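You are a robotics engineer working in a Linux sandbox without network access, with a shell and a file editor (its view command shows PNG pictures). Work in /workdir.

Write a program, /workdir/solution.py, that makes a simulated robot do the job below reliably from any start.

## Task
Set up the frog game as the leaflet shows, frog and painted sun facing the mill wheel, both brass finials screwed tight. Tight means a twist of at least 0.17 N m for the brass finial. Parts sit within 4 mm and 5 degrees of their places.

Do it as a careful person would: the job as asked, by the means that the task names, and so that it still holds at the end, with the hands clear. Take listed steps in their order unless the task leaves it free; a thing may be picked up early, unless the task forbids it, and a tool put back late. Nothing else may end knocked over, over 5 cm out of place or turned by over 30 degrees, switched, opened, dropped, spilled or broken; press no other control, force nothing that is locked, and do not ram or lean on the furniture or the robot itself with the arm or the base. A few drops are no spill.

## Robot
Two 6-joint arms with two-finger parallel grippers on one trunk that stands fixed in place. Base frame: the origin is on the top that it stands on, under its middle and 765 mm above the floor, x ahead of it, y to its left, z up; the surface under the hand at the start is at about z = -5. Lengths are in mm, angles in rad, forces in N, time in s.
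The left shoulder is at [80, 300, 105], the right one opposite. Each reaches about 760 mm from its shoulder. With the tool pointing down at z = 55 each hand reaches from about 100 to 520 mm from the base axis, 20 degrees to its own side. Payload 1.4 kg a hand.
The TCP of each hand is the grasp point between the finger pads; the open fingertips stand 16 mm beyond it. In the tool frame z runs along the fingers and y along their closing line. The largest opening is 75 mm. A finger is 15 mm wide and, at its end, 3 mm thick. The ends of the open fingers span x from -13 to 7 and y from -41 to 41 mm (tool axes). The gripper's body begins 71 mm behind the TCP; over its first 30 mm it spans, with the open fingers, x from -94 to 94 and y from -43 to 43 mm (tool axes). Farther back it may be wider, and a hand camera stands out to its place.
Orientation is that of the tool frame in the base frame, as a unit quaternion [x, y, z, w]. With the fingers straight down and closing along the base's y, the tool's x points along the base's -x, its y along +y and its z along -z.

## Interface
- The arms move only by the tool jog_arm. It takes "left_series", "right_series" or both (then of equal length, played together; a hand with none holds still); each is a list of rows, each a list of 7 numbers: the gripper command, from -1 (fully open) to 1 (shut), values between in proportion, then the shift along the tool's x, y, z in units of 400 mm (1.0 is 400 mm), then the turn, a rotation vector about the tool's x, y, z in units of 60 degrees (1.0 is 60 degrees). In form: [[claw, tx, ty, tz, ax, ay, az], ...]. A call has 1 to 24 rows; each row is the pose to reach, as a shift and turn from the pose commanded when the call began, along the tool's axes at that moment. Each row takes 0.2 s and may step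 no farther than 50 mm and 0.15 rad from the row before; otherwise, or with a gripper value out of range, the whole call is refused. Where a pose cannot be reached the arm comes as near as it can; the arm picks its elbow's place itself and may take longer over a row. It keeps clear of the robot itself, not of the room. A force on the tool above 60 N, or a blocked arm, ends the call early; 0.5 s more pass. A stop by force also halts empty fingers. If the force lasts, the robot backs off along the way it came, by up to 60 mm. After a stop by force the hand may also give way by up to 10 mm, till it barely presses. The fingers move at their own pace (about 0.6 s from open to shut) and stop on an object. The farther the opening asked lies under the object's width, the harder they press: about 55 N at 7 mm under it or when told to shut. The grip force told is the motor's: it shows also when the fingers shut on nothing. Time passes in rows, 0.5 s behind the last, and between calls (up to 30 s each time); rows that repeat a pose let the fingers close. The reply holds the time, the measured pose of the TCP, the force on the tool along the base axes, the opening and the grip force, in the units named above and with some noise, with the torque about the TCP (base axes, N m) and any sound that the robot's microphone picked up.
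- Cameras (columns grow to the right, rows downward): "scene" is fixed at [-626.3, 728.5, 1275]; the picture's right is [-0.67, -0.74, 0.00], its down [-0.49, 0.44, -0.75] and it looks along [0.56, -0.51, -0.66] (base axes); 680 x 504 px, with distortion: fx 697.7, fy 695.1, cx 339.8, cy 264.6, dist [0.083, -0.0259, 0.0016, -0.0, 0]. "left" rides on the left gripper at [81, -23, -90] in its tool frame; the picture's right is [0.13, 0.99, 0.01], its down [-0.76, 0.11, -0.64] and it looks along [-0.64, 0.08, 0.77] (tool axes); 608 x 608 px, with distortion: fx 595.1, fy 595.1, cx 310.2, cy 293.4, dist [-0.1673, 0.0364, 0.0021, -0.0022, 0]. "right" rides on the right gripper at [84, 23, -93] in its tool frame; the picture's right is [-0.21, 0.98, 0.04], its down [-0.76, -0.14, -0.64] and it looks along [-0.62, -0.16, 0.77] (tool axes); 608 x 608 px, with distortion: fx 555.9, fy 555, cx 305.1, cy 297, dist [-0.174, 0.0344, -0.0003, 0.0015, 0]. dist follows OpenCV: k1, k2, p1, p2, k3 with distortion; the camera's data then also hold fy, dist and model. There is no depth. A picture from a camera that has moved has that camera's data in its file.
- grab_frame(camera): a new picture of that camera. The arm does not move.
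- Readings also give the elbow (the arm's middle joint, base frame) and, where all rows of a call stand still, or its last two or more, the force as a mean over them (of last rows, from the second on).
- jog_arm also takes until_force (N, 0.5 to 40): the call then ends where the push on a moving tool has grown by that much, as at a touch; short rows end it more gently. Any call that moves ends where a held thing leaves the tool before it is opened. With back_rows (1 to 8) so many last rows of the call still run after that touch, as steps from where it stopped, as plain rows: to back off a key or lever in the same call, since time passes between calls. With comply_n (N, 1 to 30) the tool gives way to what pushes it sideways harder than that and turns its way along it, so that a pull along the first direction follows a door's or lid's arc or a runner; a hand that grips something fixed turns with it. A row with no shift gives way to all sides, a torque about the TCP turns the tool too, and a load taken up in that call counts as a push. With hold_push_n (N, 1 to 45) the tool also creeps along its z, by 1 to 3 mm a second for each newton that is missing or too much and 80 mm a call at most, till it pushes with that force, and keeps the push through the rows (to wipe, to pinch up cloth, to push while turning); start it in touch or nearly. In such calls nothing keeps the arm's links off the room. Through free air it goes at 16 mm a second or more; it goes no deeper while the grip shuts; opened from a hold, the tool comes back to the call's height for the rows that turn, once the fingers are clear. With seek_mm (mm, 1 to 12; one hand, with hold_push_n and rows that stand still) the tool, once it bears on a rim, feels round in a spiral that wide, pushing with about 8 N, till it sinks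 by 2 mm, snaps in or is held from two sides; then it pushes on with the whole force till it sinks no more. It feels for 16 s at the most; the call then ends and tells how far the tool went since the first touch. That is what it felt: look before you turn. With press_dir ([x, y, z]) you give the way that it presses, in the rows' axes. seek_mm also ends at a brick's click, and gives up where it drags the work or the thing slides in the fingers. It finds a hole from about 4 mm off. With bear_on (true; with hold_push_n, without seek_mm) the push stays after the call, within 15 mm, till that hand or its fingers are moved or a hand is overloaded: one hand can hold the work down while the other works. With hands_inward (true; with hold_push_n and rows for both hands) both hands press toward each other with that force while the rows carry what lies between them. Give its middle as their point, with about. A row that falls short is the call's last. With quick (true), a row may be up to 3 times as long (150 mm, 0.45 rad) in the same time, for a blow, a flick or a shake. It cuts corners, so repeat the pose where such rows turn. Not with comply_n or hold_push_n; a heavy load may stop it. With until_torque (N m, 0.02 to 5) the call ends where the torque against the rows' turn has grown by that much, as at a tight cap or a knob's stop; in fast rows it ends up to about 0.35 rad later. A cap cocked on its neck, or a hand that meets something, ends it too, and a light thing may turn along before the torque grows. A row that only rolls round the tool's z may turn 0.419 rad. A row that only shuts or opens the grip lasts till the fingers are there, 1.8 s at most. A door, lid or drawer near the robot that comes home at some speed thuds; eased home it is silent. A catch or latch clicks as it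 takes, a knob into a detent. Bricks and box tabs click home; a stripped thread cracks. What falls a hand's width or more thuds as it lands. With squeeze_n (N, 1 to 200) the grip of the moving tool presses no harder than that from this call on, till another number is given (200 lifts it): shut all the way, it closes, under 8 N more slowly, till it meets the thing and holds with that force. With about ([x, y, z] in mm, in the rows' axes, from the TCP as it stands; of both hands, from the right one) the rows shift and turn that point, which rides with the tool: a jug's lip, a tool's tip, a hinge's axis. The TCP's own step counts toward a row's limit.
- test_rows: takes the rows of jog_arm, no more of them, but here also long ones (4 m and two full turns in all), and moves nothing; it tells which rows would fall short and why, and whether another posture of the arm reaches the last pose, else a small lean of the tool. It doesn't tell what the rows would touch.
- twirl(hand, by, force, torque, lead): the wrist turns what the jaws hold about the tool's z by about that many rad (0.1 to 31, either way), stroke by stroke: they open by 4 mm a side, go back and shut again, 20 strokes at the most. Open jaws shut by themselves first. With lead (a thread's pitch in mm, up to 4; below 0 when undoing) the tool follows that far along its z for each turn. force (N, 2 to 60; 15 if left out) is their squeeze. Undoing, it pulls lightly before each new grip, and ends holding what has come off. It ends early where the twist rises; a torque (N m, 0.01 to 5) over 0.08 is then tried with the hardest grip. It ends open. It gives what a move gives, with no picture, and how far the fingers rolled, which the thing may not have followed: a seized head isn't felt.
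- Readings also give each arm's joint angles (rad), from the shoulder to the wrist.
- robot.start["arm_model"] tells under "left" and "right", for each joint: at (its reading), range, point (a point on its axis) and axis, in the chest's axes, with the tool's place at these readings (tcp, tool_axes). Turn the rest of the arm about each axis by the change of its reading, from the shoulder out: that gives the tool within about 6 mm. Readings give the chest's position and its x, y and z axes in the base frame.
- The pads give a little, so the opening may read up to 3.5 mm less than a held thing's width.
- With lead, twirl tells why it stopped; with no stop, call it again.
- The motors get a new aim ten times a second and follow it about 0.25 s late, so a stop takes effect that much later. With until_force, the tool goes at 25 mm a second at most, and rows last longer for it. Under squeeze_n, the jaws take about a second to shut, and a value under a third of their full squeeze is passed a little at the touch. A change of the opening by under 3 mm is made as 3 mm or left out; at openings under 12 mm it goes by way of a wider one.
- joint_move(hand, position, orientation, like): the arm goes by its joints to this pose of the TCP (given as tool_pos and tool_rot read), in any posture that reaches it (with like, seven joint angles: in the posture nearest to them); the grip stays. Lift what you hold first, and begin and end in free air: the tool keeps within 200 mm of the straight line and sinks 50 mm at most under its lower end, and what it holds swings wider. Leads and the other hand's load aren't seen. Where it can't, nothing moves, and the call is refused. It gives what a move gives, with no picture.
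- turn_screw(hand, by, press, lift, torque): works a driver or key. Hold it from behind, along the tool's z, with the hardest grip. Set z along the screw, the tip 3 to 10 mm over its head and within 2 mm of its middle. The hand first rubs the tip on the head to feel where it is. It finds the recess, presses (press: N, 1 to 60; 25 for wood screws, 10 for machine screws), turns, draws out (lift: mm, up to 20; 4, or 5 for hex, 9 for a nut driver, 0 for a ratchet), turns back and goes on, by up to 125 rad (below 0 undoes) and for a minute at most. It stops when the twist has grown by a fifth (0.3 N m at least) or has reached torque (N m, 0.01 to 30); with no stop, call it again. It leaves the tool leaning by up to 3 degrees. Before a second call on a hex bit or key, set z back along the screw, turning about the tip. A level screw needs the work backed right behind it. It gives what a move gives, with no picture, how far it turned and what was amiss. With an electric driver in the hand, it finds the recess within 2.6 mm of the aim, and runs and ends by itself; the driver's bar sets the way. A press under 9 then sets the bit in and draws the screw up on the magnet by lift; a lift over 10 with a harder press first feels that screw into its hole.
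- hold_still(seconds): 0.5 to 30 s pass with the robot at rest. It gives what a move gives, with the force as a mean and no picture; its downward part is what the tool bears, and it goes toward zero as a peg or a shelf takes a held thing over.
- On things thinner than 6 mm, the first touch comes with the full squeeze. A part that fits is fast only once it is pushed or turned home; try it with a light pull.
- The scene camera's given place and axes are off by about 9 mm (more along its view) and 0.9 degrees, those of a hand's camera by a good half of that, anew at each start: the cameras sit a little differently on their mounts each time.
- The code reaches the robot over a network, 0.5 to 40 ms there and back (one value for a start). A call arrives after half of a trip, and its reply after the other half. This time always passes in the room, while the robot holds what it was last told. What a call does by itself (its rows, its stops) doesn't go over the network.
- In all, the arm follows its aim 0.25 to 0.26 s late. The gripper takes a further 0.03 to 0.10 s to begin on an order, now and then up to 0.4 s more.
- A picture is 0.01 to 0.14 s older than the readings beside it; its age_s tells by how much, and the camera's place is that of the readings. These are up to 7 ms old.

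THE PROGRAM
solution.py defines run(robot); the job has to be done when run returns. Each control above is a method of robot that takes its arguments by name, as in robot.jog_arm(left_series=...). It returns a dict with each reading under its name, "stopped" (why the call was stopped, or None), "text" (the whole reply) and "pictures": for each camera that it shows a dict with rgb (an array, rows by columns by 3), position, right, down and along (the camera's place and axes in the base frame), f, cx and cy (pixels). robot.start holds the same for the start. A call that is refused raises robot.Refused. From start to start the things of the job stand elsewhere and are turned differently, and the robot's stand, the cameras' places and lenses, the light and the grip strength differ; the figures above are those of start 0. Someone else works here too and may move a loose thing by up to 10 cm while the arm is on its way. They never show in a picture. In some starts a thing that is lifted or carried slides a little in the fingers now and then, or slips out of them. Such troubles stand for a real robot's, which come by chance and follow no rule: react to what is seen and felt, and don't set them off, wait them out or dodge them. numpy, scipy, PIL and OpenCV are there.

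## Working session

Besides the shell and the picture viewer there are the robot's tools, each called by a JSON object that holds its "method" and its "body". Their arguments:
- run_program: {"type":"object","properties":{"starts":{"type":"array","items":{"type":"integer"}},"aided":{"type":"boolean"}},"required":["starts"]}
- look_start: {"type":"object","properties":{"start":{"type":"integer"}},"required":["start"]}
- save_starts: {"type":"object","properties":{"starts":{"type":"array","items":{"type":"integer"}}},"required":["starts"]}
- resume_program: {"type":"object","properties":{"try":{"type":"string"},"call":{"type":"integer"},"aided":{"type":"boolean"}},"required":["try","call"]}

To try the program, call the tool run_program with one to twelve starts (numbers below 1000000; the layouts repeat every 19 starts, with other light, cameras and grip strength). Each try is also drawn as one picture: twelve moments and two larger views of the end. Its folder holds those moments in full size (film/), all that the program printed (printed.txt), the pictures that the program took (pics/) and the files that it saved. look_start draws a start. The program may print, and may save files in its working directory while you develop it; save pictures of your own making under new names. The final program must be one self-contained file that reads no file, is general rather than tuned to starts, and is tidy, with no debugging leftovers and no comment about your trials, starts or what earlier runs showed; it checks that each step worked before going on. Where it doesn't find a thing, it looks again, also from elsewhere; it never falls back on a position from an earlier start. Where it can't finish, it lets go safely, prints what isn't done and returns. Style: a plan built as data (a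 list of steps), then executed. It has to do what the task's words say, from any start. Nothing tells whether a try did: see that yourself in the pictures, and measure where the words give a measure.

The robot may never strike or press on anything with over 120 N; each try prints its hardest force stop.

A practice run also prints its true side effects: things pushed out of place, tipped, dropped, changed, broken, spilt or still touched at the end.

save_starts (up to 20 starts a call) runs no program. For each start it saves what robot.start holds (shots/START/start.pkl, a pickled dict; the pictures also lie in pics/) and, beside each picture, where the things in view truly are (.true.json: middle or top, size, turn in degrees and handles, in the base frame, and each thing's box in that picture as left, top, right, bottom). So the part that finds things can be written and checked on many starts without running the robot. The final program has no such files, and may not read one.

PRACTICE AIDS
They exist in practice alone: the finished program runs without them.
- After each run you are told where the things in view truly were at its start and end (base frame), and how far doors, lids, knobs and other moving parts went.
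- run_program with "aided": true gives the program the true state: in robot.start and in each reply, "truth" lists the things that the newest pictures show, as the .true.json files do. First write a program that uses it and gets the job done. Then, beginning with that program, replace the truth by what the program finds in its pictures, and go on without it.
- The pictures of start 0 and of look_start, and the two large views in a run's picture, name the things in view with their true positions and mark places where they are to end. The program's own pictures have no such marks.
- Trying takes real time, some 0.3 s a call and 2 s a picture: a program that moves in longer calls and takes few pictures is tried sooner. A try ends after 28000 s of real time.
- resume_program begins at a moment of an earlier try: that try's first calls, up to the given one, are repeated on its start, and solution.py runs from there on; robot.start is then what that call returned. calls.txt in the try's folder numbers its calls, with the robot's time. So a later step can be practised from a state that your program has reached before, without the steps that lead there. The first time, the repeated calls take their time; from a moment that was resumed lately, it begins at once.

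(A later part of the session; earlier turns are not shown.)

```bash
cd /workdir && cat src/e_room.py; cat dev.py ex13.py mv.py
```

```text
# ---------------------------------------------------------------- keeping clear

OFF_LIMITS = [[(-60, -55, -20), (55, 55, 900)], [(475, 175, -20), (900, 900, 230)], [(560, 90, -20), (900, 900, 230)],
              [(300, 345, -20), (900, 900, 600)], [(370, 290, -20), (900, 900, 600)], [(30, -410, -20), (130, -190, 8)]]
UNSEEN_TABLE = [[(-100, -900, -20), (900, -400, 90)], [(200, -400, -20), (900, 230, 90)],
                [(170, -200, -20), (900, 220, 155)], [(510, -900, -20), (900, 900, 290)]]
UNSEEN_ROUND_CABINET = [[(-600, -650, -60), (400, 650, 23)], [(-280, 110, -60), (120, 430, 98)],
                        [(130, -480, -60), (400, 60, 233)]]
BEHIND_CABINET = [[(150, 150, -60), (400, 450, 15)]]
APPROACH, TILE, HAND_BALLS = 36.0, 40.0, slice(3, -14)
DIRECT_LIMIT, STOP_COST = 3.0, 1.5
FOLDED = np.array([-0.65, 1.8, 1.4])
LOOKING = np.array([tool_rot(*angles) for angles in itertools.product(
    np.arange(-180, 180, 15) * DEG, np.arange(0, 71, 14) * DEG, np.arange(-110, 111, 22) * DEG)])


@dataclass(eq=False)
class Thing:
    kind: Kind
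    pose: np.ndarray
    seat: np.ndarray = None

    @property
    def middle(self):
        return apply(self.pose, self.kind.solid.middle)

    @property
    def rests(self):
        """The ways in which it can lie, each as near to its present pose as its symmetry allows."""
        return np.array([max((rest @ twin for twin in self.kind.twins), key=lambda r: r[2, :3] @ self.pose[2, :3])
                         for rest in self.kind.rests[:self.kind.stable]])


@dataclass
class Pick:
    """A way to take a grip: the fingers come askew, so that the thing turns as they shut, and with room to spare."""
    skew: np.ndarray
    spare: int
    cost: float


@dataclass
class Move:
    """A grip on a thing, and the pose to bring it to: the goal of this number, or a stop if there is none."""
    grip: np.ndarray
    width: int
    pick: Pick
    pose: np.ndarray
    goal: int
    cost: float


PICKS = [Pick(np.eye(4), 12, 0), Pick(np.eye(4), 7, 0.5)] + sorted(
    (Pick(about(PAD * Z, turn([x, 0, z], 10 * DEG)), 14 + 3 * (abs(x) + abs(z)), 1.2 * (x * x + z * z) ** 0.6)
     for x in range(-2, 3) for z in range(-2, 3) if 0 < abs(x) + abs(z) < 4), key=lambda pick: pick.cost)


def box_distance(points, bounds):
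    out = np.maximum(bounds[0] - points, points - bounds[1])
    return np.linalg.norm(out.clip(0), axis=-1) + out.max(-1).clip(None, 0)


def arm_balls(arm, joints, width, laden):
    """Centres and radii of balls that fill the hand's camera, the gripper with its load, and the arm's links."""
    shoulder, elbow, pitch, wrist, tool = arm.links(joints)
    camera = apply(arm.mount, CAMERA_MIDDLE)
    balls = [[(*(u * camera + (1 - u) * np.array([-10, 0, -110])), r) for u, r in ((0.3, 16), (0.65, 16), (1, 23))],
             gripper_balls(width)]
    if laden and arm.load:
        balls.append(np.c_[apply(arm.held, arm.load.kind.balls[:, :3]), arm.load.kind.balls[:, 3]])
    chain = [(tool, np.vstack(balls)), (pitch, [(-68, 0, 74, 40), (-62, 0, 52, 37), (0, 0, 0, 42), (0, 0, 40, 40)]),
             (elbow, [(-60, 0, z, 40) for z in range(0, 241, 48)]),
             (shoulder, [(0, 0, z, 48) for z in range(104, 265, 53)])]
    centres = [np.asarray(b)[:, :3] @ np.swapaxes(f[..., :3, :3], -1, -2) + f[..., None, :3, 3] for f, b in chain]
    return np.concatenate(centres, -2).astype(np.float32), np.concatenate([np.asarray(b)[:, 3] for _, b in chain])


class Room:
    """What is known to stand on the table.

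    `haunts` are the places where a missing thing may stand, and `shunned` the poses of the tool at which
    the present step has failed.
    """

    FAR = 40.0

    def __init__(self, arms):
        self.arms = arms
        self.things, self.haunts, self.shunned = [], [], []
        self.keep_out(np.eye(4), UNSEEN_TABLE)
        self.table = 0.0
        self.random = np.random.default_rng(0)

    def keep_out(self, pose, boxes):
        """Sets the zones that the arms stay out of, beside those that are always off limits."""
        self.zones = [(np.eye(4), np.array(b)) for b in OFF_LIMITS] + [(pose, np.array(b)) for b in boxes]

    def of(self, name):
        return [t for t in self.things if t.kind.name == name]

    def screens(self, point, skip=()):
        """The things that may hide something at a point."""
        return [(t.kind.solid, t.pose, 0.7) for t in self.things
                if t not in skip and np.linalg.norm(t.middle - point) < 60 + 2.5 * t.kind.solid.radius]

    def level(self, points):
        """The height of whatever bears a thing that lies at each of the points."""
        points = np.asarray(points)
        height = np.full(points.shape[:-1], self.table)
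        for thing in self.things:
            if thing.kind.name in BEARERS:
                over = (np.abs(apply(inv(thing.pose), points)[..., :2]) < thing.kind.bounds[0, 1, :2]).all(-1)
                height = np.where(over, np.maximum(height, thing.pose[2, 3]), height)
        return height

    def by_board(self, point):
        """Whether a point is on the board or close beside it."""
        return any(box_distance(apply(inv(board.pose), point), board.kind.bounds[0]) < 55 for board in self.of("board"))

    def jammed(self, thing):
        """Whether a thing is a fork that stands crosswise in a holder of the board."""
        return thing.kind.name == "fork" and thing.pose[2, 2] > 0.95 and any(
            np.linalg.norm(pose[:3, 3] - FORK_HOLDERS, axis=1).min() < 16 and abs(pose[0, 0]) < 0.7
            for pose in (inv(board.pose) @ thing.pose for board in self.of("board")))

    def bare(self, eye, points):
        """Whether the points show from an eye past the big things."""
        return ~np.any([t.kind.solid.hides(apply(inv(t.pose), points), apply(inv(t.pose), eye))
                        for t in self.things if np.ptp(t.kind.solid.corners[:, 2]) > 60 < t.kind.solid.radius], 0)

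    def spots(self, centre=(0, 0), radius=np.inf, step=TILE):
        """A grid of places on the table, within the right arm's reach, where a part could lie."""
        cabinet = self.of("cabinet")[0].pose
        grid = block(np.arange(-420, 200, step), np.arange(-540, 500, step), [0])
        spots = apply(cabinet, grid[box_distance(grid, np.array(BEHIND_CABINET[0])) > 20])
        far = np.linalg.norm(spots[:, :2] - self.arms[0].base[:2], axis=1)
        within = np.linalg.norm(spots[:, :2] - centre[:2], axis=1) < radius
        spots = spots[(far > 110) & (far < 660) & (spots[:, 0] > -60) & within]
        return np.c_[spots[:, :2], self.level(spots)]

    def boxes(self, skip=()):
        held = [arm.load for arm in self.arms]
        return [(t.pose, b) for t in self.things + self.haunts if t not in [*skip, *held] for b in t.kind.bounds]

    def distance(self, points, radii, boxes):
        """How far balls stay from the boxes, up to FAR."""
        flat, reach = points.reshape(-1, 3), np.broadcast_to(radii, points.shape[:-1]).ravel()
        apart = np.full(len(flat), self.FAR, np.float32)
        low, high = flat.T - (reach + self.FAR), flat.T + (reach + self.FAR)
        least, most = low.min(1), high.max(1)
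        for pose, bounds in boxes:
            corners = apply(pose, block(*bounds.T))
            a, b = corners.min(0), corners.max(0)
            if (a < most).all() and (b > least).all():
                near = np.flatnonzero(low[2] < b[2])
                for k in (0, 1):
                    near = near[(low[k, near] < b[k]) & (high[k, near] > a[k])]
                apart[near] = np.minimum(apart[near], box_distance(apply(inv(pose), flat[near]), bounds) - reach[near])
        return apart.reshape(points.shape[:-1])

    def clearance(self, arm, joints, width=None, skip=()):
        """The least distance of the arm from everything else, for each row of joints.

        With a width, it is that of the empty hand opened so far, with the other arm out of the way.
        """
        joints = np.reshape(joints, (-1, 6))
        if not 0 < len(joints) <= 1000:
            batches = [joints[k:k + 1000] for k in range(0, len(joints), 1000)]
            return np.concatenate([[]] + [self.clearance(arm, batch, width, skip) for batch in batches])
        points, radii = arm_balls(arm, joints, round(width or arm.width), width is None)
        robot, bulk = radii > 0, radii > 15
        apart = np.minimum(self.distance(points, radii, self.boxes(skip)), points[..., 2] - radii - self.table)
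        apart[:, robot] = apart[:, robot].clip(None, self.distance(points[:, robot], radii[robot], self.zones))
        apart -= 4 * bulk
        hand = points[:, HAND_BALLS] - arm.base
        foot = np.maximum(np.hypot(hand[..., 0], hand[..., 1]) - 84, hand[..., 2] - 55) - radii[HAND_BALLS]
        own = np.linalg.norm(points[:, :3, None] - points[:, None, -8:], axis=-1) - radii[:3, None] - radii[-8:]
        least = np.min([apart.min(1), foot.min(1), own.min((1, 2)) + 10, arm.camera_room(joints)], 0)
        for other in self.arms:
            if other is not arm and width is None:
                centres, sizes = arm_balls(other, other.joints, round(other.width), True)
                centres, sizes = np.vstack([centres, other.base]), np.r_[sizes, 70]
                near = (np.linalg.norm(centres[:, None] - points[:, 0], axis=-1) < 420).any(0)
                between_arms = cdist(points[near].reshape(-1, 3), centres) - sizes
                least[near] = np.minimum(least[near], (between_arms.min(1).reshape(-1, len(radii)) - radii).min(1) - 45)
        return least

    def route(self, arm, goal, margin, dead_ends):
        """Rows of joints from the present one to `goal`, with room to spare and round the dead ends, or None."""
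        start = arm.joints
        ends = self.clearance(arm, [start, goal])
        end_points = arm.forward(np.array([start, goal]))[:, :3, 3]

        def free(a, b):
            way = np.linspace(a, b, int(effort(a, b) / 0.035) + 2)
            from_ends = np.linalg.norm(arm.forward(way)[:, None, :3, 3] - end_points, axis=-1)
            needed = np.minimum(margin, (np.minimum(ends, margin) - 1.5 + 0.15 * from_ends).min(1))
            return (all(effort(way, end).min() > 0.25 for end in dead_ends)
                    and (self.clearance(arm, way) >= needed).all())

        def raised(joints):
            lifts = [arm.solve(shift(0, 0, up) @ arm.forward(joints)) for up in (40, 90)]
            fold = FOLDED - joints[1:4]
            bends = [(-0.15, 0, 0), (-0.35, 0, 0), (-0.3, -0.2, 0), (-0.6, 0, 0), (-0.4, 0.3, -0.3), fold / 2, fold]
            return [q for q, room in lifts if room > 0.02] + [
                np.clip(joints + [0, *bend, 0, 0], *(arm.range.T + arm.offset + [[0.03], [-0.03]])) for bend in bends]

        if free(start, goal):
            return [start, goal]
        midway = (start + goal) / 2 - [0, 0.3, 0, 0, 0, 0]
        around = self.random.normal(midway, [0.4, 0.35, 0.35, 0.4, 0.3, 0.5], (150, 6))
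        around = around[arm.solve(arm.forward(around))[1] > 0.05]
        nodes = np.vstack([raised(start), raised(goal), around])
        nodes = np.vstack([start, nodes[self.clearance(arm, nodes) > margin][:60], goal])
        lengths, checked = effort(nodes[:, None], nodes) + 0.15, {}
        lengths[0, -1] = np.inf
        for _ in range(500):
            total, before = dijkstra(lengths, indices=0, return_predecessors=True)
            if not np.isfinite(total[-1]):
                break
            path = [len(nodes) - 1]
            while path[0]:
                path.insert(0, before[path[0]])
            for leg in zip(path, path[1:]):
                if leg not in checked:
                    checked[leg] = free(*nodes[list(leg)])
                if not checked[leg]:
                    lengths[leg] = np.inf
                    break
            else:
                return list(nodes[path])
        return None

    def in_sight(self, arm, eyes, point, skip=()):
        """For each eye, how much of what lies at a point is left in view by things and the other arm."""
        other, = (a for a in self.arms if a is not arm)
        spots = point + 8 * np.vstack([np.eye(3), -np.eye(3)[:2]])
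        if other.load:
            outline = apply(other.load.pose, other.load.kind.balls[:, :3])
            far = np.linalg.norm((outline - point) * [1, 1, 2], axis=1)
            spots = self.random.permutation(outline[far < far.min() + 35])[:16]
        lines = spots[:, None] + np.linspace(0.25, 1, 18)[:, None, None, None] ** 2 * (eyes - spots[:, None])
        centres, sizes = arm_balls(other, other.joints, round(other.width), False)
        apart = (cdist(lines.reshape(-1, 3), centres) - sizes).min(1).reshape(lines.shape[:-1])
        return (np.minimum(apart, self.distance(lines, 0.0, self.boxes(skip))).min(0) > 1).mean(0)

    def vantages(self, arm, point, distance, skip=(), steep=0.5):
        """Joints from which the hand's camera sees `point` just beyond the fingertips, the sides
        from which it then looks, and the share that is hidden."""
        rots = LOOKING.copy()
        sight = arm.mount[:3, 3] + distance * unit(np.array([0, 0, 50]) - arm.mount[:3, 3])
        rots[:, :3, 3] = point - rots[:, :3, :3] @ sight
        joints, room = arm.solve(rots)
        eyes = (rots @ arm.mount)[:, :3, 3]
        good = np.flatnonzero((room > 0.08) & (joints[:, 1] > -0.5) & (unit(eyes - point)[:, 2] > steep))
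        good = good[::len(good) // 150 + 1]
        good = good[self.clearance(arm, joints[good]) > 22]
        hidden = 1 - self.in_sight(arm, eyes[good], point, skip) if len(good) else np.zeros(0)
        return joints[good], unit(eyes[good] - point), hidden

    # ------------------------------------------------------------ grips

    @contextlib.contextmanager
    def trying(self, tool):
        """Leaves a pose of the tool shunned if the work at it ends in trouble."""
        self.shunned.append(tool)
        yield
        self.shunned.pop()

    def hand_costs(self, arm, thing, tools, opening, wanted):
        """The cost of bringing the hand through several poses (the first axis); infinite where it can't be done."""
        costs, opening = np.full(wanted.shape, np.inf), np.broadcast_to(opening, wanted.shape)[wanted]
        joints, room = arm.solve(np.array(tools)[:, wanted])
        room = room.min(0)
        own = np.where(room > 0.04, 0.06 / room.clip(0.02), np.inf)
        for width, stage in itertools.product(np.unique(opening), joints):
            left = np.isfinite(own) & (opening == width)
            clear = self.clearance(arm, stage[left], min(width, OPEN_WIDTH), [thing])
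            own[left] += np.where(clear > -2, 0.7 / (1 + clear.clip(0)) ** 1.3 - 1.5 * clear.clip(None, 0), np.inf)
        costs[wanted] = own
        return costs

    def grip_costs(self, arm, thing, poses, above, wanted=True, pick=PICKS[0]):
        """The cost of each grip on a thing at each of some poses.

        The hand must be able to come and go along its fingers, and to hold the thing at the poses `above` that one.
        """
        kind, poses = thing.kind, np.reshape(poses, (-1, 1, 4, 4))
        tools = poses @ kind.grips @ pick.skew
        stages = [tools @ shift(0, 0, -back) for back in (0, APPROACH / 2, APPROACH)]
        stages += [shift(0, 0, a) @ tools if np.isscalar(a) else poses @ a @ kind.grips for a in above]
        unlucky = sum(2 * np.exp(-(((tools - tool) / (0.4, 0.4, 0.4, 40)) ** 2).sum((-1, -2))) for tool in self.shunned)
        return unlucky + self.hand_costs(arm, thing, stages, kind.widths + pick.spare, wanted & (tools[..., 2, 2] < -0.1))

    def pick_costs(self, arm, thing):
        """The cost of each grip on a thing where it lies, and the best way to take that grip."""
        kind, costs = thing.kind, []
        for pick in PICKS:
            wanted = np.min(costs, 0) > pick.cost + 0.3 if costs else True
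            costs.append(self.grip_costs(arm, thing, thing.pose, [kind.rise], wanted, pick)[0] + pick.cost)
            for k in np.flatnonzero(np.isfinite(costs[-1])):
                if not kind.admits(kind.grips[k] @ pick.skew, min(kind.widths[k] + pick.spare, OPEN_WIDTH) - 3):
                    costs[-1][k] = np.inf
        return np.min(costs, 0) + kind.costs, np.argmin(costs, 0)

    def free_spots(self, arm, thing):
        """A few places in easy reach where a thing can be set down for a new grip."""
        cabinet, radius = self.of("cabinet")[0].pose, thing.kind.solid.radius
        spots = self.spots(step=20.0)
        aside = np.abs(apply(inv(cabinet), spots)[:, 1])
        spots = spots[(aside < 400) & (spots[:, 0] > 10) & (spots[:, 2] < self.table + 30)]
        flat = np.ptp(self.level(spots[:, None] + lathe((radius, 0), sides=12)), axis=1) < 1
        upright = [(pose, b) for pose, b in self.boxes([thing])
                   if apply(pose, block(*b.T))[:, 2].max() > self.table + 12]
        clear = self.distance(spots + 10 * Z, radius, self.zones + upright)
        costs = np.abs(np.linalg.norm(spots[:, :2] - arm.base[:2], axis=1) - 290) / 5 - clear.clip(None, 30)
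        chosen = []
        for k in np.argsort(costs):
            if clear[k] > 3 and flat[k] and all(np.linalg.norm(spots[k] - s) > 90 for s in chosen):
                chosen.append(spots[k])
        return chosen

    def stops(self, arm, thing, rests, count):
        """Poses in which a thing could rest at a few free places."""
        return np.reshape([shift(spot) @ turn(Z, yaw * DEG) @ rest for spot in self.free_spots(arm, thing)[:count]
                           for yaw in range(0, 360, 20) for rest in rests], (-1, 4, 4))

    def way_down(self, arm):
        """A pose of the tool that sets its load down at a free place, as it will stay if that can be done; or None."""
        for rests in (arm.load.rests, arm.load.kind.rests):
            tools = self.stops(arm, arm.load, rests, 3) @ inv(arm.held)
            stages = [tools, tools @ shift(0, 0, -APPROACH), shift(0, 0, arm.load.kind.rise) @ tools]
            costs = self.hand_costs(arm, arm.load, stages, round(arm.width) + 12, tools[:, 2, 2] < -0.1)
            if np.isfinite(costs).any():
                return tools[costs.argmin()]
        return None

    def next_move(self, arm, thing, goals, above):
        """The grip to take now, and the pose to bring the thing to: a goal, or a stop for a new grip; or None."""
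        kind = thing.kind
        now, picks = self.pick_costs(arm, thing)
        if not np.isfinite(now).any():
            raise Trouble(f"the {kind.name} can't be gripped where it is")
        last = self.grip_costs(arm, thing, goals, above) + 4 * np.abs(goals[:, 2, 1:2])
        poses, total = goals, now + last
        upright_or_same = thing.rests[list({0, np.argmax(thing.rests[:, 2, :3] @ thing.pose[2, :3])})]
        for limit, count, rests in ((DIRECT_LIMIT, 4, upright_or_same), (2 * DIRECT_LIMIT, 12, upright_or_same),
                                    (4 * DIRECT_LIMIT, 3, thing.rests)):
            if total.min() > limit and kind.small:
                stops = self.stops(arm, thing, rests, count)
                costs = np.vstack([self.grip_costs(arm, thing, some, [20]) for some in np.array_split(stops, count)])
                onward = STOP_COST + (costs + last.min(0) + kind.costs).min(1)
                for _ in range(2):
                    by_grip = (costs + onward[:, None]).min(0, initial=np.inf)
                    onward = np.minimum(onward, STOP_COST + (costs + by_grip + kind.costs).min(1))
                poses = np.concatenate([poses, stops])
                total = np.vstack([total, now + costs + onward[:, None]])
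        if not np.isfinite(total.min()):
            return None
        pose, grip = np.unravel_index(total.argmin(), total.shape)
        return Move(kind.grips[grip], kind.widths[grip], PICKS[picks[grip]], poses[pose],
                    pose if pose < len(goals) else None, total.min())


def effort(a, b):
    return np.linalg.norm((a - b) * [1, 1, 0.8, 0.6, 0.5, 0.4], axis=-1)


def stretch(joints):
    """How near the elbow is to straight, where the readings are least true."""
    return (1.05 - joints[..., 2]).clip(0)

import pickle, time, sys, traceback
np.set_printoptions(precision=2, suppress=True, linewidth=200)
def undump(name):
    out,kw=pickle.load(open(name,'rb')); V=[]
    for d in out:
        v=View.__new__(View); v.__dict__.update(d); v.cache={}; v.arm=None; v.screens=[]; V.append(v)
    return V,kw
SEATS=[(s.part,s.seat) for s in PLAN]
LOG=sys.stdout; SPY=None; META=None
def trace(*a):
    def f(x):
        if isinstance(x,(float,np.floating)): return '%.2f'%x
        if isinstance(x,tuple): return '('+' '.join(map(f,x))+')'
        if isinstance(x,np.ndarray) and x.ndim==1: return '['+' '.join('%.1f'%y for y in x)+']'
        return str(x)
    LOG.write(('%d '%SPY.n if SPY else '')+' '.join(map(f,a))+'\n'); LOG.flush()
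def slim(v):
    d={k:x for k,x in v.__dict__.items() if k not in('cache','arm','screens','rgb')}; d['hand']=v.arm.name; d['tools']=[s[1] for s in v.screens]; d['widths']=[a.width for a in (W_[0].arms if W_ else []) if a is not v.arm]; return d
def keep(*a):
    if META: pickle.dump(a,META); META.flush()
def keep_view(v): v.n=SPY.n if SPY else 0; keep('view',v.n,slim(v))
def keep_fit(views,name,fit): keep('fit',SPY.n if SPY else 0,[slim(v) for v in views],name,fit.pose,fit.slips,fit.score,[(t.kind.name,t.pose) for t in W_[0].room.things] if W_ else [])
ARMKEYS=('held','burden','droop','offset','sag','play','stand','mount','told_mount','finger_mount','lash','claw','commanded')
W_=[]
def save_state(w,name):
    pickle.dump(dict(arms={a.name:{k:getattr(a,k) for k in ARMKEYS} for a in w.arms},things=[(t.kind.name,t.pose,t.seat) for t in w.room.things],zones=w.room.zones,table=w.room.table,home=w.taken_from,
      loads={a.name:(w.room.things.index(a.load),a.held) for a in w.arms if a.load}),open(name,'wb'))
def mark(w,tag):
    if SPY: save_state(w,'s%d.pkl'%SPY.n); trace('##',tag)
def load_state(w,name):
    s=pickle.load(open(name,'rb'))
    for a in w.arms: a.__dict__.update(s['arms'][a.name]); a.motors=None; a.note(w.robot.start)
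    w.room.things=[Thing(KINDS[n],p,None if q is None else [x.seat for x in PLAN if x.part==n and np.allclose(x.seat,q,atol=2)][0]) for n,p,q in s['things']]; w.room.zones=s['zones']; w.room.table=s['table']; w.cabinet=w.room.of('cabinet')[0]; w.taken_from=s.get('home')
    for a in w.arms:
        if a.name in s['loads']: i,h=s['loads'][a.name]; a.load,a.held=w.room.things[i],h
class Spy:
    def __init__(s,robot): s.robot=robot; s.start=robot.start; s.Refused=robot.Refused; s.n=0
    def __getattr__(s,name):
        def call(**k):
            r=getattr(s.robot,name)(**k); s.n+=1
            odd=[l[:200] for l in r['text'].split('\n') if 'reach' in l or l.strip() and not l.startswith(('left','right','time_s','chest','truth','picture','Picture'))] if name!='grab_frame' else []
            if odd or r['stopped']: trace('!',str(r['stopped'])[:90],odd if not r['stopped'] else odd[1:])
            if name=='grab_frame' and 'truth' in r: keep('truth',s.n,[{k:t.get(k) for k in('name','centre','yaw','tilt','foot_top_z')} for t in r['truth']])
            return r
        return call
def run(robot):
    global LOG,SPY,META
    robot=SPY=Spy(robot); LOG=open('log.txt','w'); META=open('meta.pkl','wb')
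    try: main(robot)
    except Exception: trace(traceback.format_exc()); print(traceback.format_exc()[-100:])
def resumed(robot,name):
    robot.start['pictures']=pickle.load(open('/workdir/shots/0/start.pkl','rb'))['pictures']
    w=Worker(robot); load_state(w,'/workdir/runs/'+name); W_.append(w)
    n=name.split('/s')[-1][:-4]; SPY.n=int(n) if n.isdigit() else 0
    return w
def fresh(robot):
    w=Worker(robot); W_.append(w); w.calibrate(); w.take_stock(); return w
def steps(w,which,go_on=False):
    for k in which:
        mark(w,'step %d %s'%(k,PLAN[k].part))
        try: w.carry_out(PLAN[k])
        except Trouble as e:
            trace('FAILED',k,e); print('FAILED',k,e)
            if not go_on: break
    else:
        if k==12:
            mark(w,'review'); u=[s.words for s in w.review(PLAN)]; trace('REVIEW',u); print('review',u)
    mark(w,'end'); w.park()
def main(robot):
    steps(fresh(robot),range(13))
from mfit import *
@functools.cache
def files(t):
    F=sorted(glob.glob(f'/workdir/runs/{t}/pics/*.png'),key=lambda f:int(f.split('/')[-1].split('_')[0])); F=[f for f in F if '/000_' not in f]
    return dict(zip([r[1] for r in records(t) if r[0]=='view'][::-1],F[::-1]))
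@functools.cache
def records(t):
    f=open(f'/workdir/runs/{t}/meta.pkl','rb'); out=[]
    while True:
        try: out.append(pickle.load(f))
        except Exception: return out
w0=Worker(Fake(0)); CAMS=dict(left=w0.right.camera_solid,right=w0.left.camera_solid)
def view_of(t,d):
    v=View.__new__(View); v.__dict__.update(d); v.cache={}; v.arm=type('A',(),dict(name=d['hand']))
    v.rgb=cv2.imread(files(t)[d['n']])[...,::-1].copy()
    v.screens=[([gripper_solid(round(d['width'])),gripper_solid(round((d.get('widths') or [30])[0])),CAMS[d['hand']]][k],T,1.0+2*(k>0)) for k,T in enumerate(d['tools'])]; return v
def views_of(t,a,b): return [view_of(t,r[2]) for r in records(t) if r[0]=='view' and a<=r[1]<=b]
def state_of(t,n):
    w=Worker(Fake(0)); load_state(w,f'/workdir/runs/{t}/s{n}.pkl')
    for a in w.arms: a.motors=a.motor_joints(a.solve(STAND_BY[a.name])[0],0)
    return w
if __name__=='__main__':
    t=sys.argv[1]; size=int(sys.argv[2]); ims=[]; RR=records(t)
    for n in sys.argv[3:]:
        if n[0]=='v': ims+=[upright(v,size) for v in views_of(t,*[int(x) for x in (n[1:].split('-')*2)[:2]])]; continue
        _,_,D,name,pose,slips,score,things=[r for r in RR if r[0]=='fit' and r[1]==int(n)][-1]; S=KINDS[name].solid
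        ims+=[draw(view_of(t,d),S,pose,S.radius*1.3+8,size,sl) for d,sl in zip(D,slips)]
    sheet(ims,min(len(ims),1500//size))
```

```bash
cd /workdir && cat src/b_solid.py; cat ed.py; cat lg.sh bad.sh
```

```text
# ---------------------------------------------------------------- shapes

def block(x, y, z):
    return np.array(list(itertools.product(x, y, z)), float)


def tiers(*levels):
    """Oblongs (half length, half width, height) around the z axis."""
    return np.vstack([block((-a, a), (-b, b), (z,)) for a, b, z in levels])


def lathe(*levels, sides=24):
    """Circles (radius, height) around the z axis."""
    a = np.arange(sides) * 2 * np.pi / sides
    return np.vstack([np.c_[r * np.cos(a), r * np.sin(a), np.full(sides, z)] for r, z in levels])


def egg(centre, radii, pitch=0.0):
    ball = lathe(*[(np.sin(a), np.cos(a)) for a in (np.arange(7) + 0.5) * np.pi / 7], sides=14) * 1.015
    return apply(shift(centre) @ turn(Y, pitch), ball * radii)


def slab(outline, low, high):
    """An outline in x and z, drawn out along y."""
    return np.array([(x, y, z) for x, z in outline for y in (low, high)], float)


def mirrored(piece, axis):
    return [piece, piece * (1 - 2 * axis)]


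class Solid:
    """A union of convex pieces, each given by its corners, with points along its edges."""

    def __init__(self, pieces, step=2.0):
        self.pieces = pieces
        self.corners = np.vstack(pieces)
        planes, edges, first = [], [], 0
        for piece in pieces:
            hull = ConvexHull(piece)
            planes.append(np.unique(hull.equations.round(4) + 0.0, axis=0))
            for i, k in itertools.product(range(len(hull.simplices)), range(3)):
                j = hull.neighbors[i, k]
                if j > i and hull.equations[i, :3] @ hull.equations[j, :3] < 0.9999:
                    a, b = first + np.delete(hull.simplices[i], k)
                    length = np.linalg.norm(self.corners[a] - self.corners[b])
                    count = int(length / step + 0.5) or 1
                    edges += [(a, b, (n + 0.5) / count, length / count, *hull.equations[i, :3], *hull.equations[j, :3])
                              for n in range(count)]
            first += len(piece)
        self.planes = np.vstack(planes).astype(np.float32)
        self.starts = np.cumsum([0] + [len(p) for p in planes[:-1]])
        edges = np.array(edges)
        a, b = self.corners[edges[:, 0].astype(int)], self.corners[edges[:, 1].astype(int)]
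        points, one, two = a + edges[:, 2:3] * (b - a), edges[:, 4:7], edges[:, 7:10]
        bare = np.all([self.distance(points + 0.1 * unit(way)) > 0.01
                       for way in (one + two, one - 0.4 * two, two - 0.4 * one)], 0)
        self.points, self.along, self.length = points[bare], unit(b - a)[bare], edges[bare, 3]
        self.one, self.two = one[bare], two[bare]
        self.sharp = (self.one * self.two).sum(1) < 0.75
        self.middle = (self.corners.min(0) + self.corners.max(0)) / 2
        self.radius = np.linalg.norm(self.corners - self.middle, axis=1).max()

    def distance(self, points):
        """No more than the distance of points from the surface; below 0 inside."""
        height = points.astype(np.float32) @ self.planes[:, :3].T + self.planes[:, 3]
        return np.maximum.reduceat(height, self.starts, -1).min(-1)

    def hides(self, points, eye, margin=-0.15):
        """Whether the solid, grown by `margin`, lies between points and an eye."""
        way = unit(eye - points)
        ahead = ((self.middle - points) * way).sum(1).clip(0)
        near = np.linalg.norm(points + ahead[:, None] * way - self.middle, axis=1) < self.radius + 2 * abs(margin)
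        hidden = np.zeros(len(points), bool)
        if near.any():
            height = points[near].astype(np.float32) @ self.planes[:, :3].T + self.planes[:, 3] - np.float32(margin)
            slope = way[near].astype(np.float32) @ self.planes[:, :3].T
            cut = -height / np.where(np.abs(slope) < 1e-6, 1e-6, slope)
            entry = np.maximum.reduceat(np.where(slope < -1e-6, cut, 0), self.starts, 1)
            leave = np.minimum.reduceat(np.where(slope < -1e-6, np.inf, cut), self.starts, 1)
            within = entry < np.linalg.norm(eye - points[near], axis=1)[:, None]
            hidden[near] = ((leave > np.maximum(entry, 0)) & within).any(1)
        return hidden

    def outline(self, eye):
        """The edge points that show from an eye, and which of them lie on a rim."""
        way = eye - self.points
        one, two = (way * self.one).sum(1) > 0, (way * self.two).sum(1) > 0
        shown = np.flatnonzero((one != two) | (one & self.sharp))
        shown = shown[~self.hides(self.points[shown], eye)]
        return shown, (one != two)[shown]

    @functools.cache
    def sketch(self, side):
        """A fixed number of edge points, spread evenly over the outline that shows from one side."""
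        side = unit(np.array(side))
        shown, rim = self.outline(self.middle + (250 + 3 * self.radius) * side)
        total = np.cumsum(self.length[shown] * np.linalg.norm(np.cross(self.along[shown], side), axis=1) * (0.5 + rim))
        return shown[np.searchsorted(total, (np.arange(48) + 0.5) / 48 * total[-1])]


def edge_profiles(view, uv, normal, offsets):
    """How sharply the colour changes across edge points, at offsets along their normals."""
    line = uv[:, None] + np.r_[offsets[0] - 0.7, offsets, offsets[-1] + 0.7][None, :, None] * normal[:, None]
    aside = 1.5 * normal[:, None, ::-1] * [1, -1]
    colour = sum(sample(view.tones, line + k * aside) for k in (-1, 0, 1)) / 3
    return np.linalg.norm(colour[:, 2:] - colour[:, :-2], axis=2) / 1.4


def shown_edges(view, solid, pose, screens):
    """The solid's edge points that a view shows past the (solid, pose, margin) in `screens`."""
    eye = view.pose[:3, 3]
    index, rim = solid.outline(apply(inv(pose), eye))
    seen = inv(view.pose) @ pose
    local = apply(seen, solid.points[index])
    keep = view.inside(view.pixels(local), 6) & (local[:, 2] > 20)
    for other, placed, margin in screens:
        back = inv(placed)
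        keep[keep] = ~other.hides(apply(back @ pose, solid.points[index[keep]]), apply(back, eye), margin)
    index, rim, local = index[keep], rim[keep], local[keep]
    along = solid.along[index] @ seen[:3, :3].T
    uv, normal = pixel_normals(view, local, along, (solid.one + solid.two)[index] @ seen[:3, :3].T)
    weight = solid.length[index] * np.linalg.norm(np.cross(along, unit(local)), axis=1) * np.where(rim, 1.0, 0.5)
    return index, uv, normal, weight


@dataclass
class Fit:
    pose: np.ndarray
    score: float
    shown: float
    info: np.ndarray = None
    slips: np.ndarray = None

    @property
    def weight(self):
        """The score, marked down where little of the outline showed."""
        return self.score * self.shown / (self.shown + 40)


def fit_solid(views, solid, pose, doubt, screens=(), reaches=(8, 5, 3, 2, 2), wobble=0.6, start=None):
    """Refines a pose on the edges in several views.

    The pose may be off by `doubt`, and each view sideways by `wobble` mm.  The score is the share
    of the outline that the pictures bear out; `shown` is the outline's length in all views.
    """
    count = len(views)
    free, slips = np.zeros(6), np.zeros((count, 2))
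    if start is not None:
        step = inv(pose) @ start
        free = np.linalg.lstsq(doubt, np.r_[step[:3, 3], rotvec(step)], rcond=1e-6)[0]
    scales = np.multiply(wobble, [v.focal[0] / np.linalg.norm(v.pose[:3, 3] - pose[:3, 3]) for v in views])
    for reach in reaches:
        placed, rows = pose @ twist(doubt @ free), []
        offsets = np.arange(-np.ceil(reach / 0.7) - 1, np.ceil(reach / 0.7) + 1.1) * 0.7
        for k, view in enumerate(views):
            index, uv, normal, weight = shown_edges(view, solid, placed, [*screens, *view.screens])
            if len(index) < 4:
                continue
            strength = edge_profiles(view, uv + scales[k] * slips[k], normal, offsets)
            found, height, _ = peak(strength, offsets, np.exp(-0.9 * (offsets / reach) ** 2) / np.sqrt(strength + 0.02))
            seen = inv(view.pose) @ placed
            grad = pose_jacobian(view, apply(seen, solid.points[index]), normal)[:, :3] @ seen[:3, :3]
            jac = np.zeros((len(index), 6 + 2 * count))
            jac[:, :6] = np.c_[grad, np.cross(solid.points[index], grad)] @ doubt
            jac[:, 6 + 2 * k:8 + 2 * k] = scales[k] * normal
            rows.append((jac, found, weight, np.clip((height - view.grain) / (2 * view.grain), 0, 1)))
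        if not rows:
            return Fit(placed, 0.0, 0.0, np.eye(6), slips)
        jac, found, weight, trust = (np.concatenate(r) for r in zip(*rows))
        now, step = np.r_[free, slips.ravel()], np.zeros(6 + 2 * count)
        for _ in range(4):
            pull = weight * trust / (1 + (3 * (jac @ step - found) / reach) ** 2) / reach
            info = (jac.T * pull) @ jac + np.eye(len(now))
            step = np.linalg.solve(info, (jac.T * pull) @ found - now)
        free, slips = free + step[:6], slips + step[6:].reshape(-1, 2)
    agree = trust * np.exp(-0.5 * ((jac @ step - found) / 0.9) ** 2)
    return Fit(pose @ twist(doubt @ free), (weight * agree).sum() / weight.sum(), weight.sum(), info[:6, :6],
               slips * scales[:, None])


def sweep(view, maps, scale, solid, poses, shifts):
    """How much a view speaks for each of several poses of a solid, each shifted in several ways."""
    seen = inv(view.pose) @ poses
    sides = np.rint(8 * unit(inv(seen)[:, :3, 3] - solid.middle)).astype(int)
    index = np.array([solid.sketch(tuple(side)) for side in sides.tolist()])
    turned = np.swapaxes(seen[:, :3, :3], 1, 2)
    local = solid.points[index] @ turned + seen[:, None, :3, 3]
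    middle = local.mean((0, 1))
    moves = view.pixels(middle + shifts @ view.pose[:3, :3]) - view.pixels(middle)
    return match(maps, view.pixels(local) / scale, np.cross(local, solid.along[index] @ turned), moves / scale)


def find_solid(views, solid, poses, span, doubt, screens=(), wobble=0.15):
    """Like fit_solid, for a solid that may lie as far as `span` mm off any of several poses, along each axis."""
    poses, scale = np.reshape(poses, (-1, 4, 4)), int(span / 4) + 1
    shifts = block(*[np.linspace(-span, span, 2 * min(int(2 * span), 8) + 1)] * 3)
    total = -0.02 * (shifts ** 2).sum(1) / span ** 2 + np.zeros((len(poses), 1))
    for view in views:
        total += sweep(view, view.edge_maps(scale, view.open_map()), scale, solid, poses, shifts)
    starts = [shift(shifts[total[k].argmax()]) @ poses[k] for k in np.argsort(-total.max(1))[:4]]
    reaches = (4 * scale, 3 * scale, 3, 2, 2)
    fits = [fit_solid(views, solid, start, doubt, screens, reaches, wobble) for start in starts]
    return max(fits, key=lambda f: f.weight)
def sub(name, old, new, count=1):
    p='/workdir/src/'+[f for f in __import__('os').listdir('/workdir/src') if f.startswith(name)][0]; s=open(p).read()
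    assert s.count(old)>=1 and (count!=1 or s.count(old)==1), (name, s.count(old), old[:60])
    open(p,'w').write(s.replace(old,new))
def redef(name, start, new, end=None):
    """replace from the line starting with `start` up to the next def/class/comment-rule at the same or lesser indent"""
    import re,os
    p='/workdir/src/'+[f for f in os.listdir('/workdir/src') if f.startswith(name)][0]; s=open(p).read()
    assert s.count('\n'+start)==1,(name,start,s.count('\n'+start))
    i=s.index('\n'+start)+1; ind=len(start)-len(start.lstrip())
    m=re.compile(r'\n\n+ {0,%d}\S'%ind).search(s,i)
    j=m.start() if m else len(s.rstrip('\n'))
    open(p,'w').write(s[:i]+new.strip('\n')+s[j:])
grep -v "register\| found \|^ \|^$\|^During\|^Trace" runs/$1/log.txt | awk -v a=${2:-0} -v b=${3:-99999} '$1>=a && $1<=b' | cut -c1-${4:-130}
for t in "$@"; do echo "== $t"; grep "TROUBLE\|AGAIN\|CABINET\|LOST\|FAILED\|DEAD\| ! \|Error" runs/$t/log.txt | cut -c1-${W:-170} | head -${N:-14}; done
```

```bash
cd /workdir && cp -r src src_ctx13 && grep -n "def match" -A14 src/b_cam.py; sh lg.sh 057_start118 1150 1300 150 | head -30; cat mfit.py | head -30; cat b.sh
```

```text
109:def match(maps, uv, normal, moves):
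110-    """The mean of the edge maps under outlines, for each of several moves of them; all in the maps' cells."""
111-    span = min(int(np.abs(moves).max()) + 1, MAP_BORDER // 2 - 1)
112-    windows = np.lib.stride_tricks.sliding_window_view(maps, (2 * span + 1,) * 2, (1, 2))
113-    corner = np.clip(np.rint(uv).astype(int) + MAP_BORDER - span, 0, np.array(windows.shape[2:0:-1]) - 1)
114-    du, dv = np.rint(moves.T + span).astype(int).clip(0, 2 * span)
115-    return windows[slants(normal), corner[..., 1], corner[..., 0]].mean(-3, np.float32)[..., dv, du] / 100
116-
117-
118-def pixel_normals(view, local, along, outward):
119-    """Pixels of edge points, and the edges' normals in the picture, turned toward `outward`."""
120-    uv = view.pixels(local)
121-    step = view.pixels(local + 0.1 * along) - uv
122-    normal = unit(np.c_[step[:, 1], -step[:, 0]])
123-    side = ((view.pixels(local + 0.1 * outward) - uv) * normal).sum(1)
1156  examine finial 0.60 490.23 (1.60 0.35) 0.92
1156 ## step 12 finial
1164  examine finial 0.63 523.78 (0.77 0.02) 1.61
1164  move None 5.30 0 the left finial, screwed tight
1167  take finial 25 0.73 164.82 [-0.1 -0.2 -0.2]
1169   shut 25.00 [-0.4 0.5 -0.6]
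1170   lift 0 [-2.8 1.5 -6.8]
1171   weight 1.24 25.00
1172 ! stopped in row 6 (right hand): the held thing left the tool; the commanded pose is now the []
1172 LOST the finial has slipped out of the fingers
1197 survey 8 804 [43.0 0.0 0.0 0.0]
1243 survey 17 455 [132.0 12.0 1.0 2.0]
1292 survey 20 565 [152.0 110.0 56.0 43.0]
1292 TROUBLE a finial is not to be found
from crops import *
def draw(v,solid,pose,rad,size=300,slip=(0,0),screens=(),c=None,col=(0,255,0)):
    im,f=crop(v,apply(pose,solid.middle) if c is None else c,rad,size)
    idx,uv,n,w=shown_edges(v,solid,pose,[*screens,*v.screens])
    for p in f(uv+slip): cv2.circle(im,tuple((p*8).astype(int)),4,col,-1,cv2.LINE_AA,3)
    return im
def bundle(build,p0,sig,groups,reaches=(10,8,6,4,3,3,2,2,2),wobble=.6,step=1.5,verbose=True):
    """groups: list of dict(views,pose,doubt,screens). fits shape params + poses + slips"""
    names=list(p0); p=np.array([p0[k] for k in names],float); pz=p.copy(); sg=np.array([sig.get(k,sig['*']) for k in names]); P=len(p)
    B=lambda p:build(type('P',(),dict(zip(names,p))))
    for g in groups: g['free']=np.zeros(6); g['slips']=np.zeros((len(g['views']),2)); g['p0']=g['pose']
    N=P+sum(6+2*len(g['views']) for g in groups)
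    for reach in reaches:
        S=Solid(B(p),step); dC=np.stack([(np.vstack(B(p+e*sg*1e-3))-S.corners)/1e-3 for e in np.eye(P)],-1)
        rows=[]; o=P; now=[(p-pz)/sg]
        offsets=np.arange(-np.ceil(reach/.7)-1,np.ceil(reach/.7)+1.1)*.7
        for g in groups:
            placed=g['pose']=g['p0']@twist(g['doubt']@g['free']); now+=[g['free'],g['slips'].ravel()]; g['px']=[]
            for k,v in enumerate(g['views']):
                sc=wobble*v.focal[0]/np.linalg.norm(v.pose[:3,3]-placed[:3,3]); g['px'].append(sc*g['slips'][k])
                idx,uv,n,w=shown_edges(v,S,placed,[*g.get('screens',()),*v.screens])
                if len(idx)<4: continue
                st=edge_profiles(v,uv+sc*g['slips'][k],n,offsets)
                f,h,_=peak(st,offsets,np.exp(-.9*(offsets/reach)**2)/np.sqrt(st+.02))
                seen=inv(v.pose)@placed
                gr=pose_jacobian(v,apply(seen,S.points[idx]),n)[:,:3]@seen[:3,:3]
                J=np.zeros((len(idx),N)); e=S.edges[idx]; u=e[:,2,None,None]
                J[:,:P]=np.einsum('ni,nip->np',gr,(1-u)*dC[e[:,0].astype(int)]+u*dC[e[:,1].astype(int)])
                J[:,o:o+6]=np.c_[gr,np.cross(S.points[idx],gr)]@g['doubt']; J[:,o+6+2*k:o+8+2*k]=sc*n
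                rows.append((J,f,w,np.clip((h-v.grain)/(2*v.grain),0,1)))
cd /workdir; cat src/[a-x]_*.py dev.py $1 > solution.py; python3 chk.py
```

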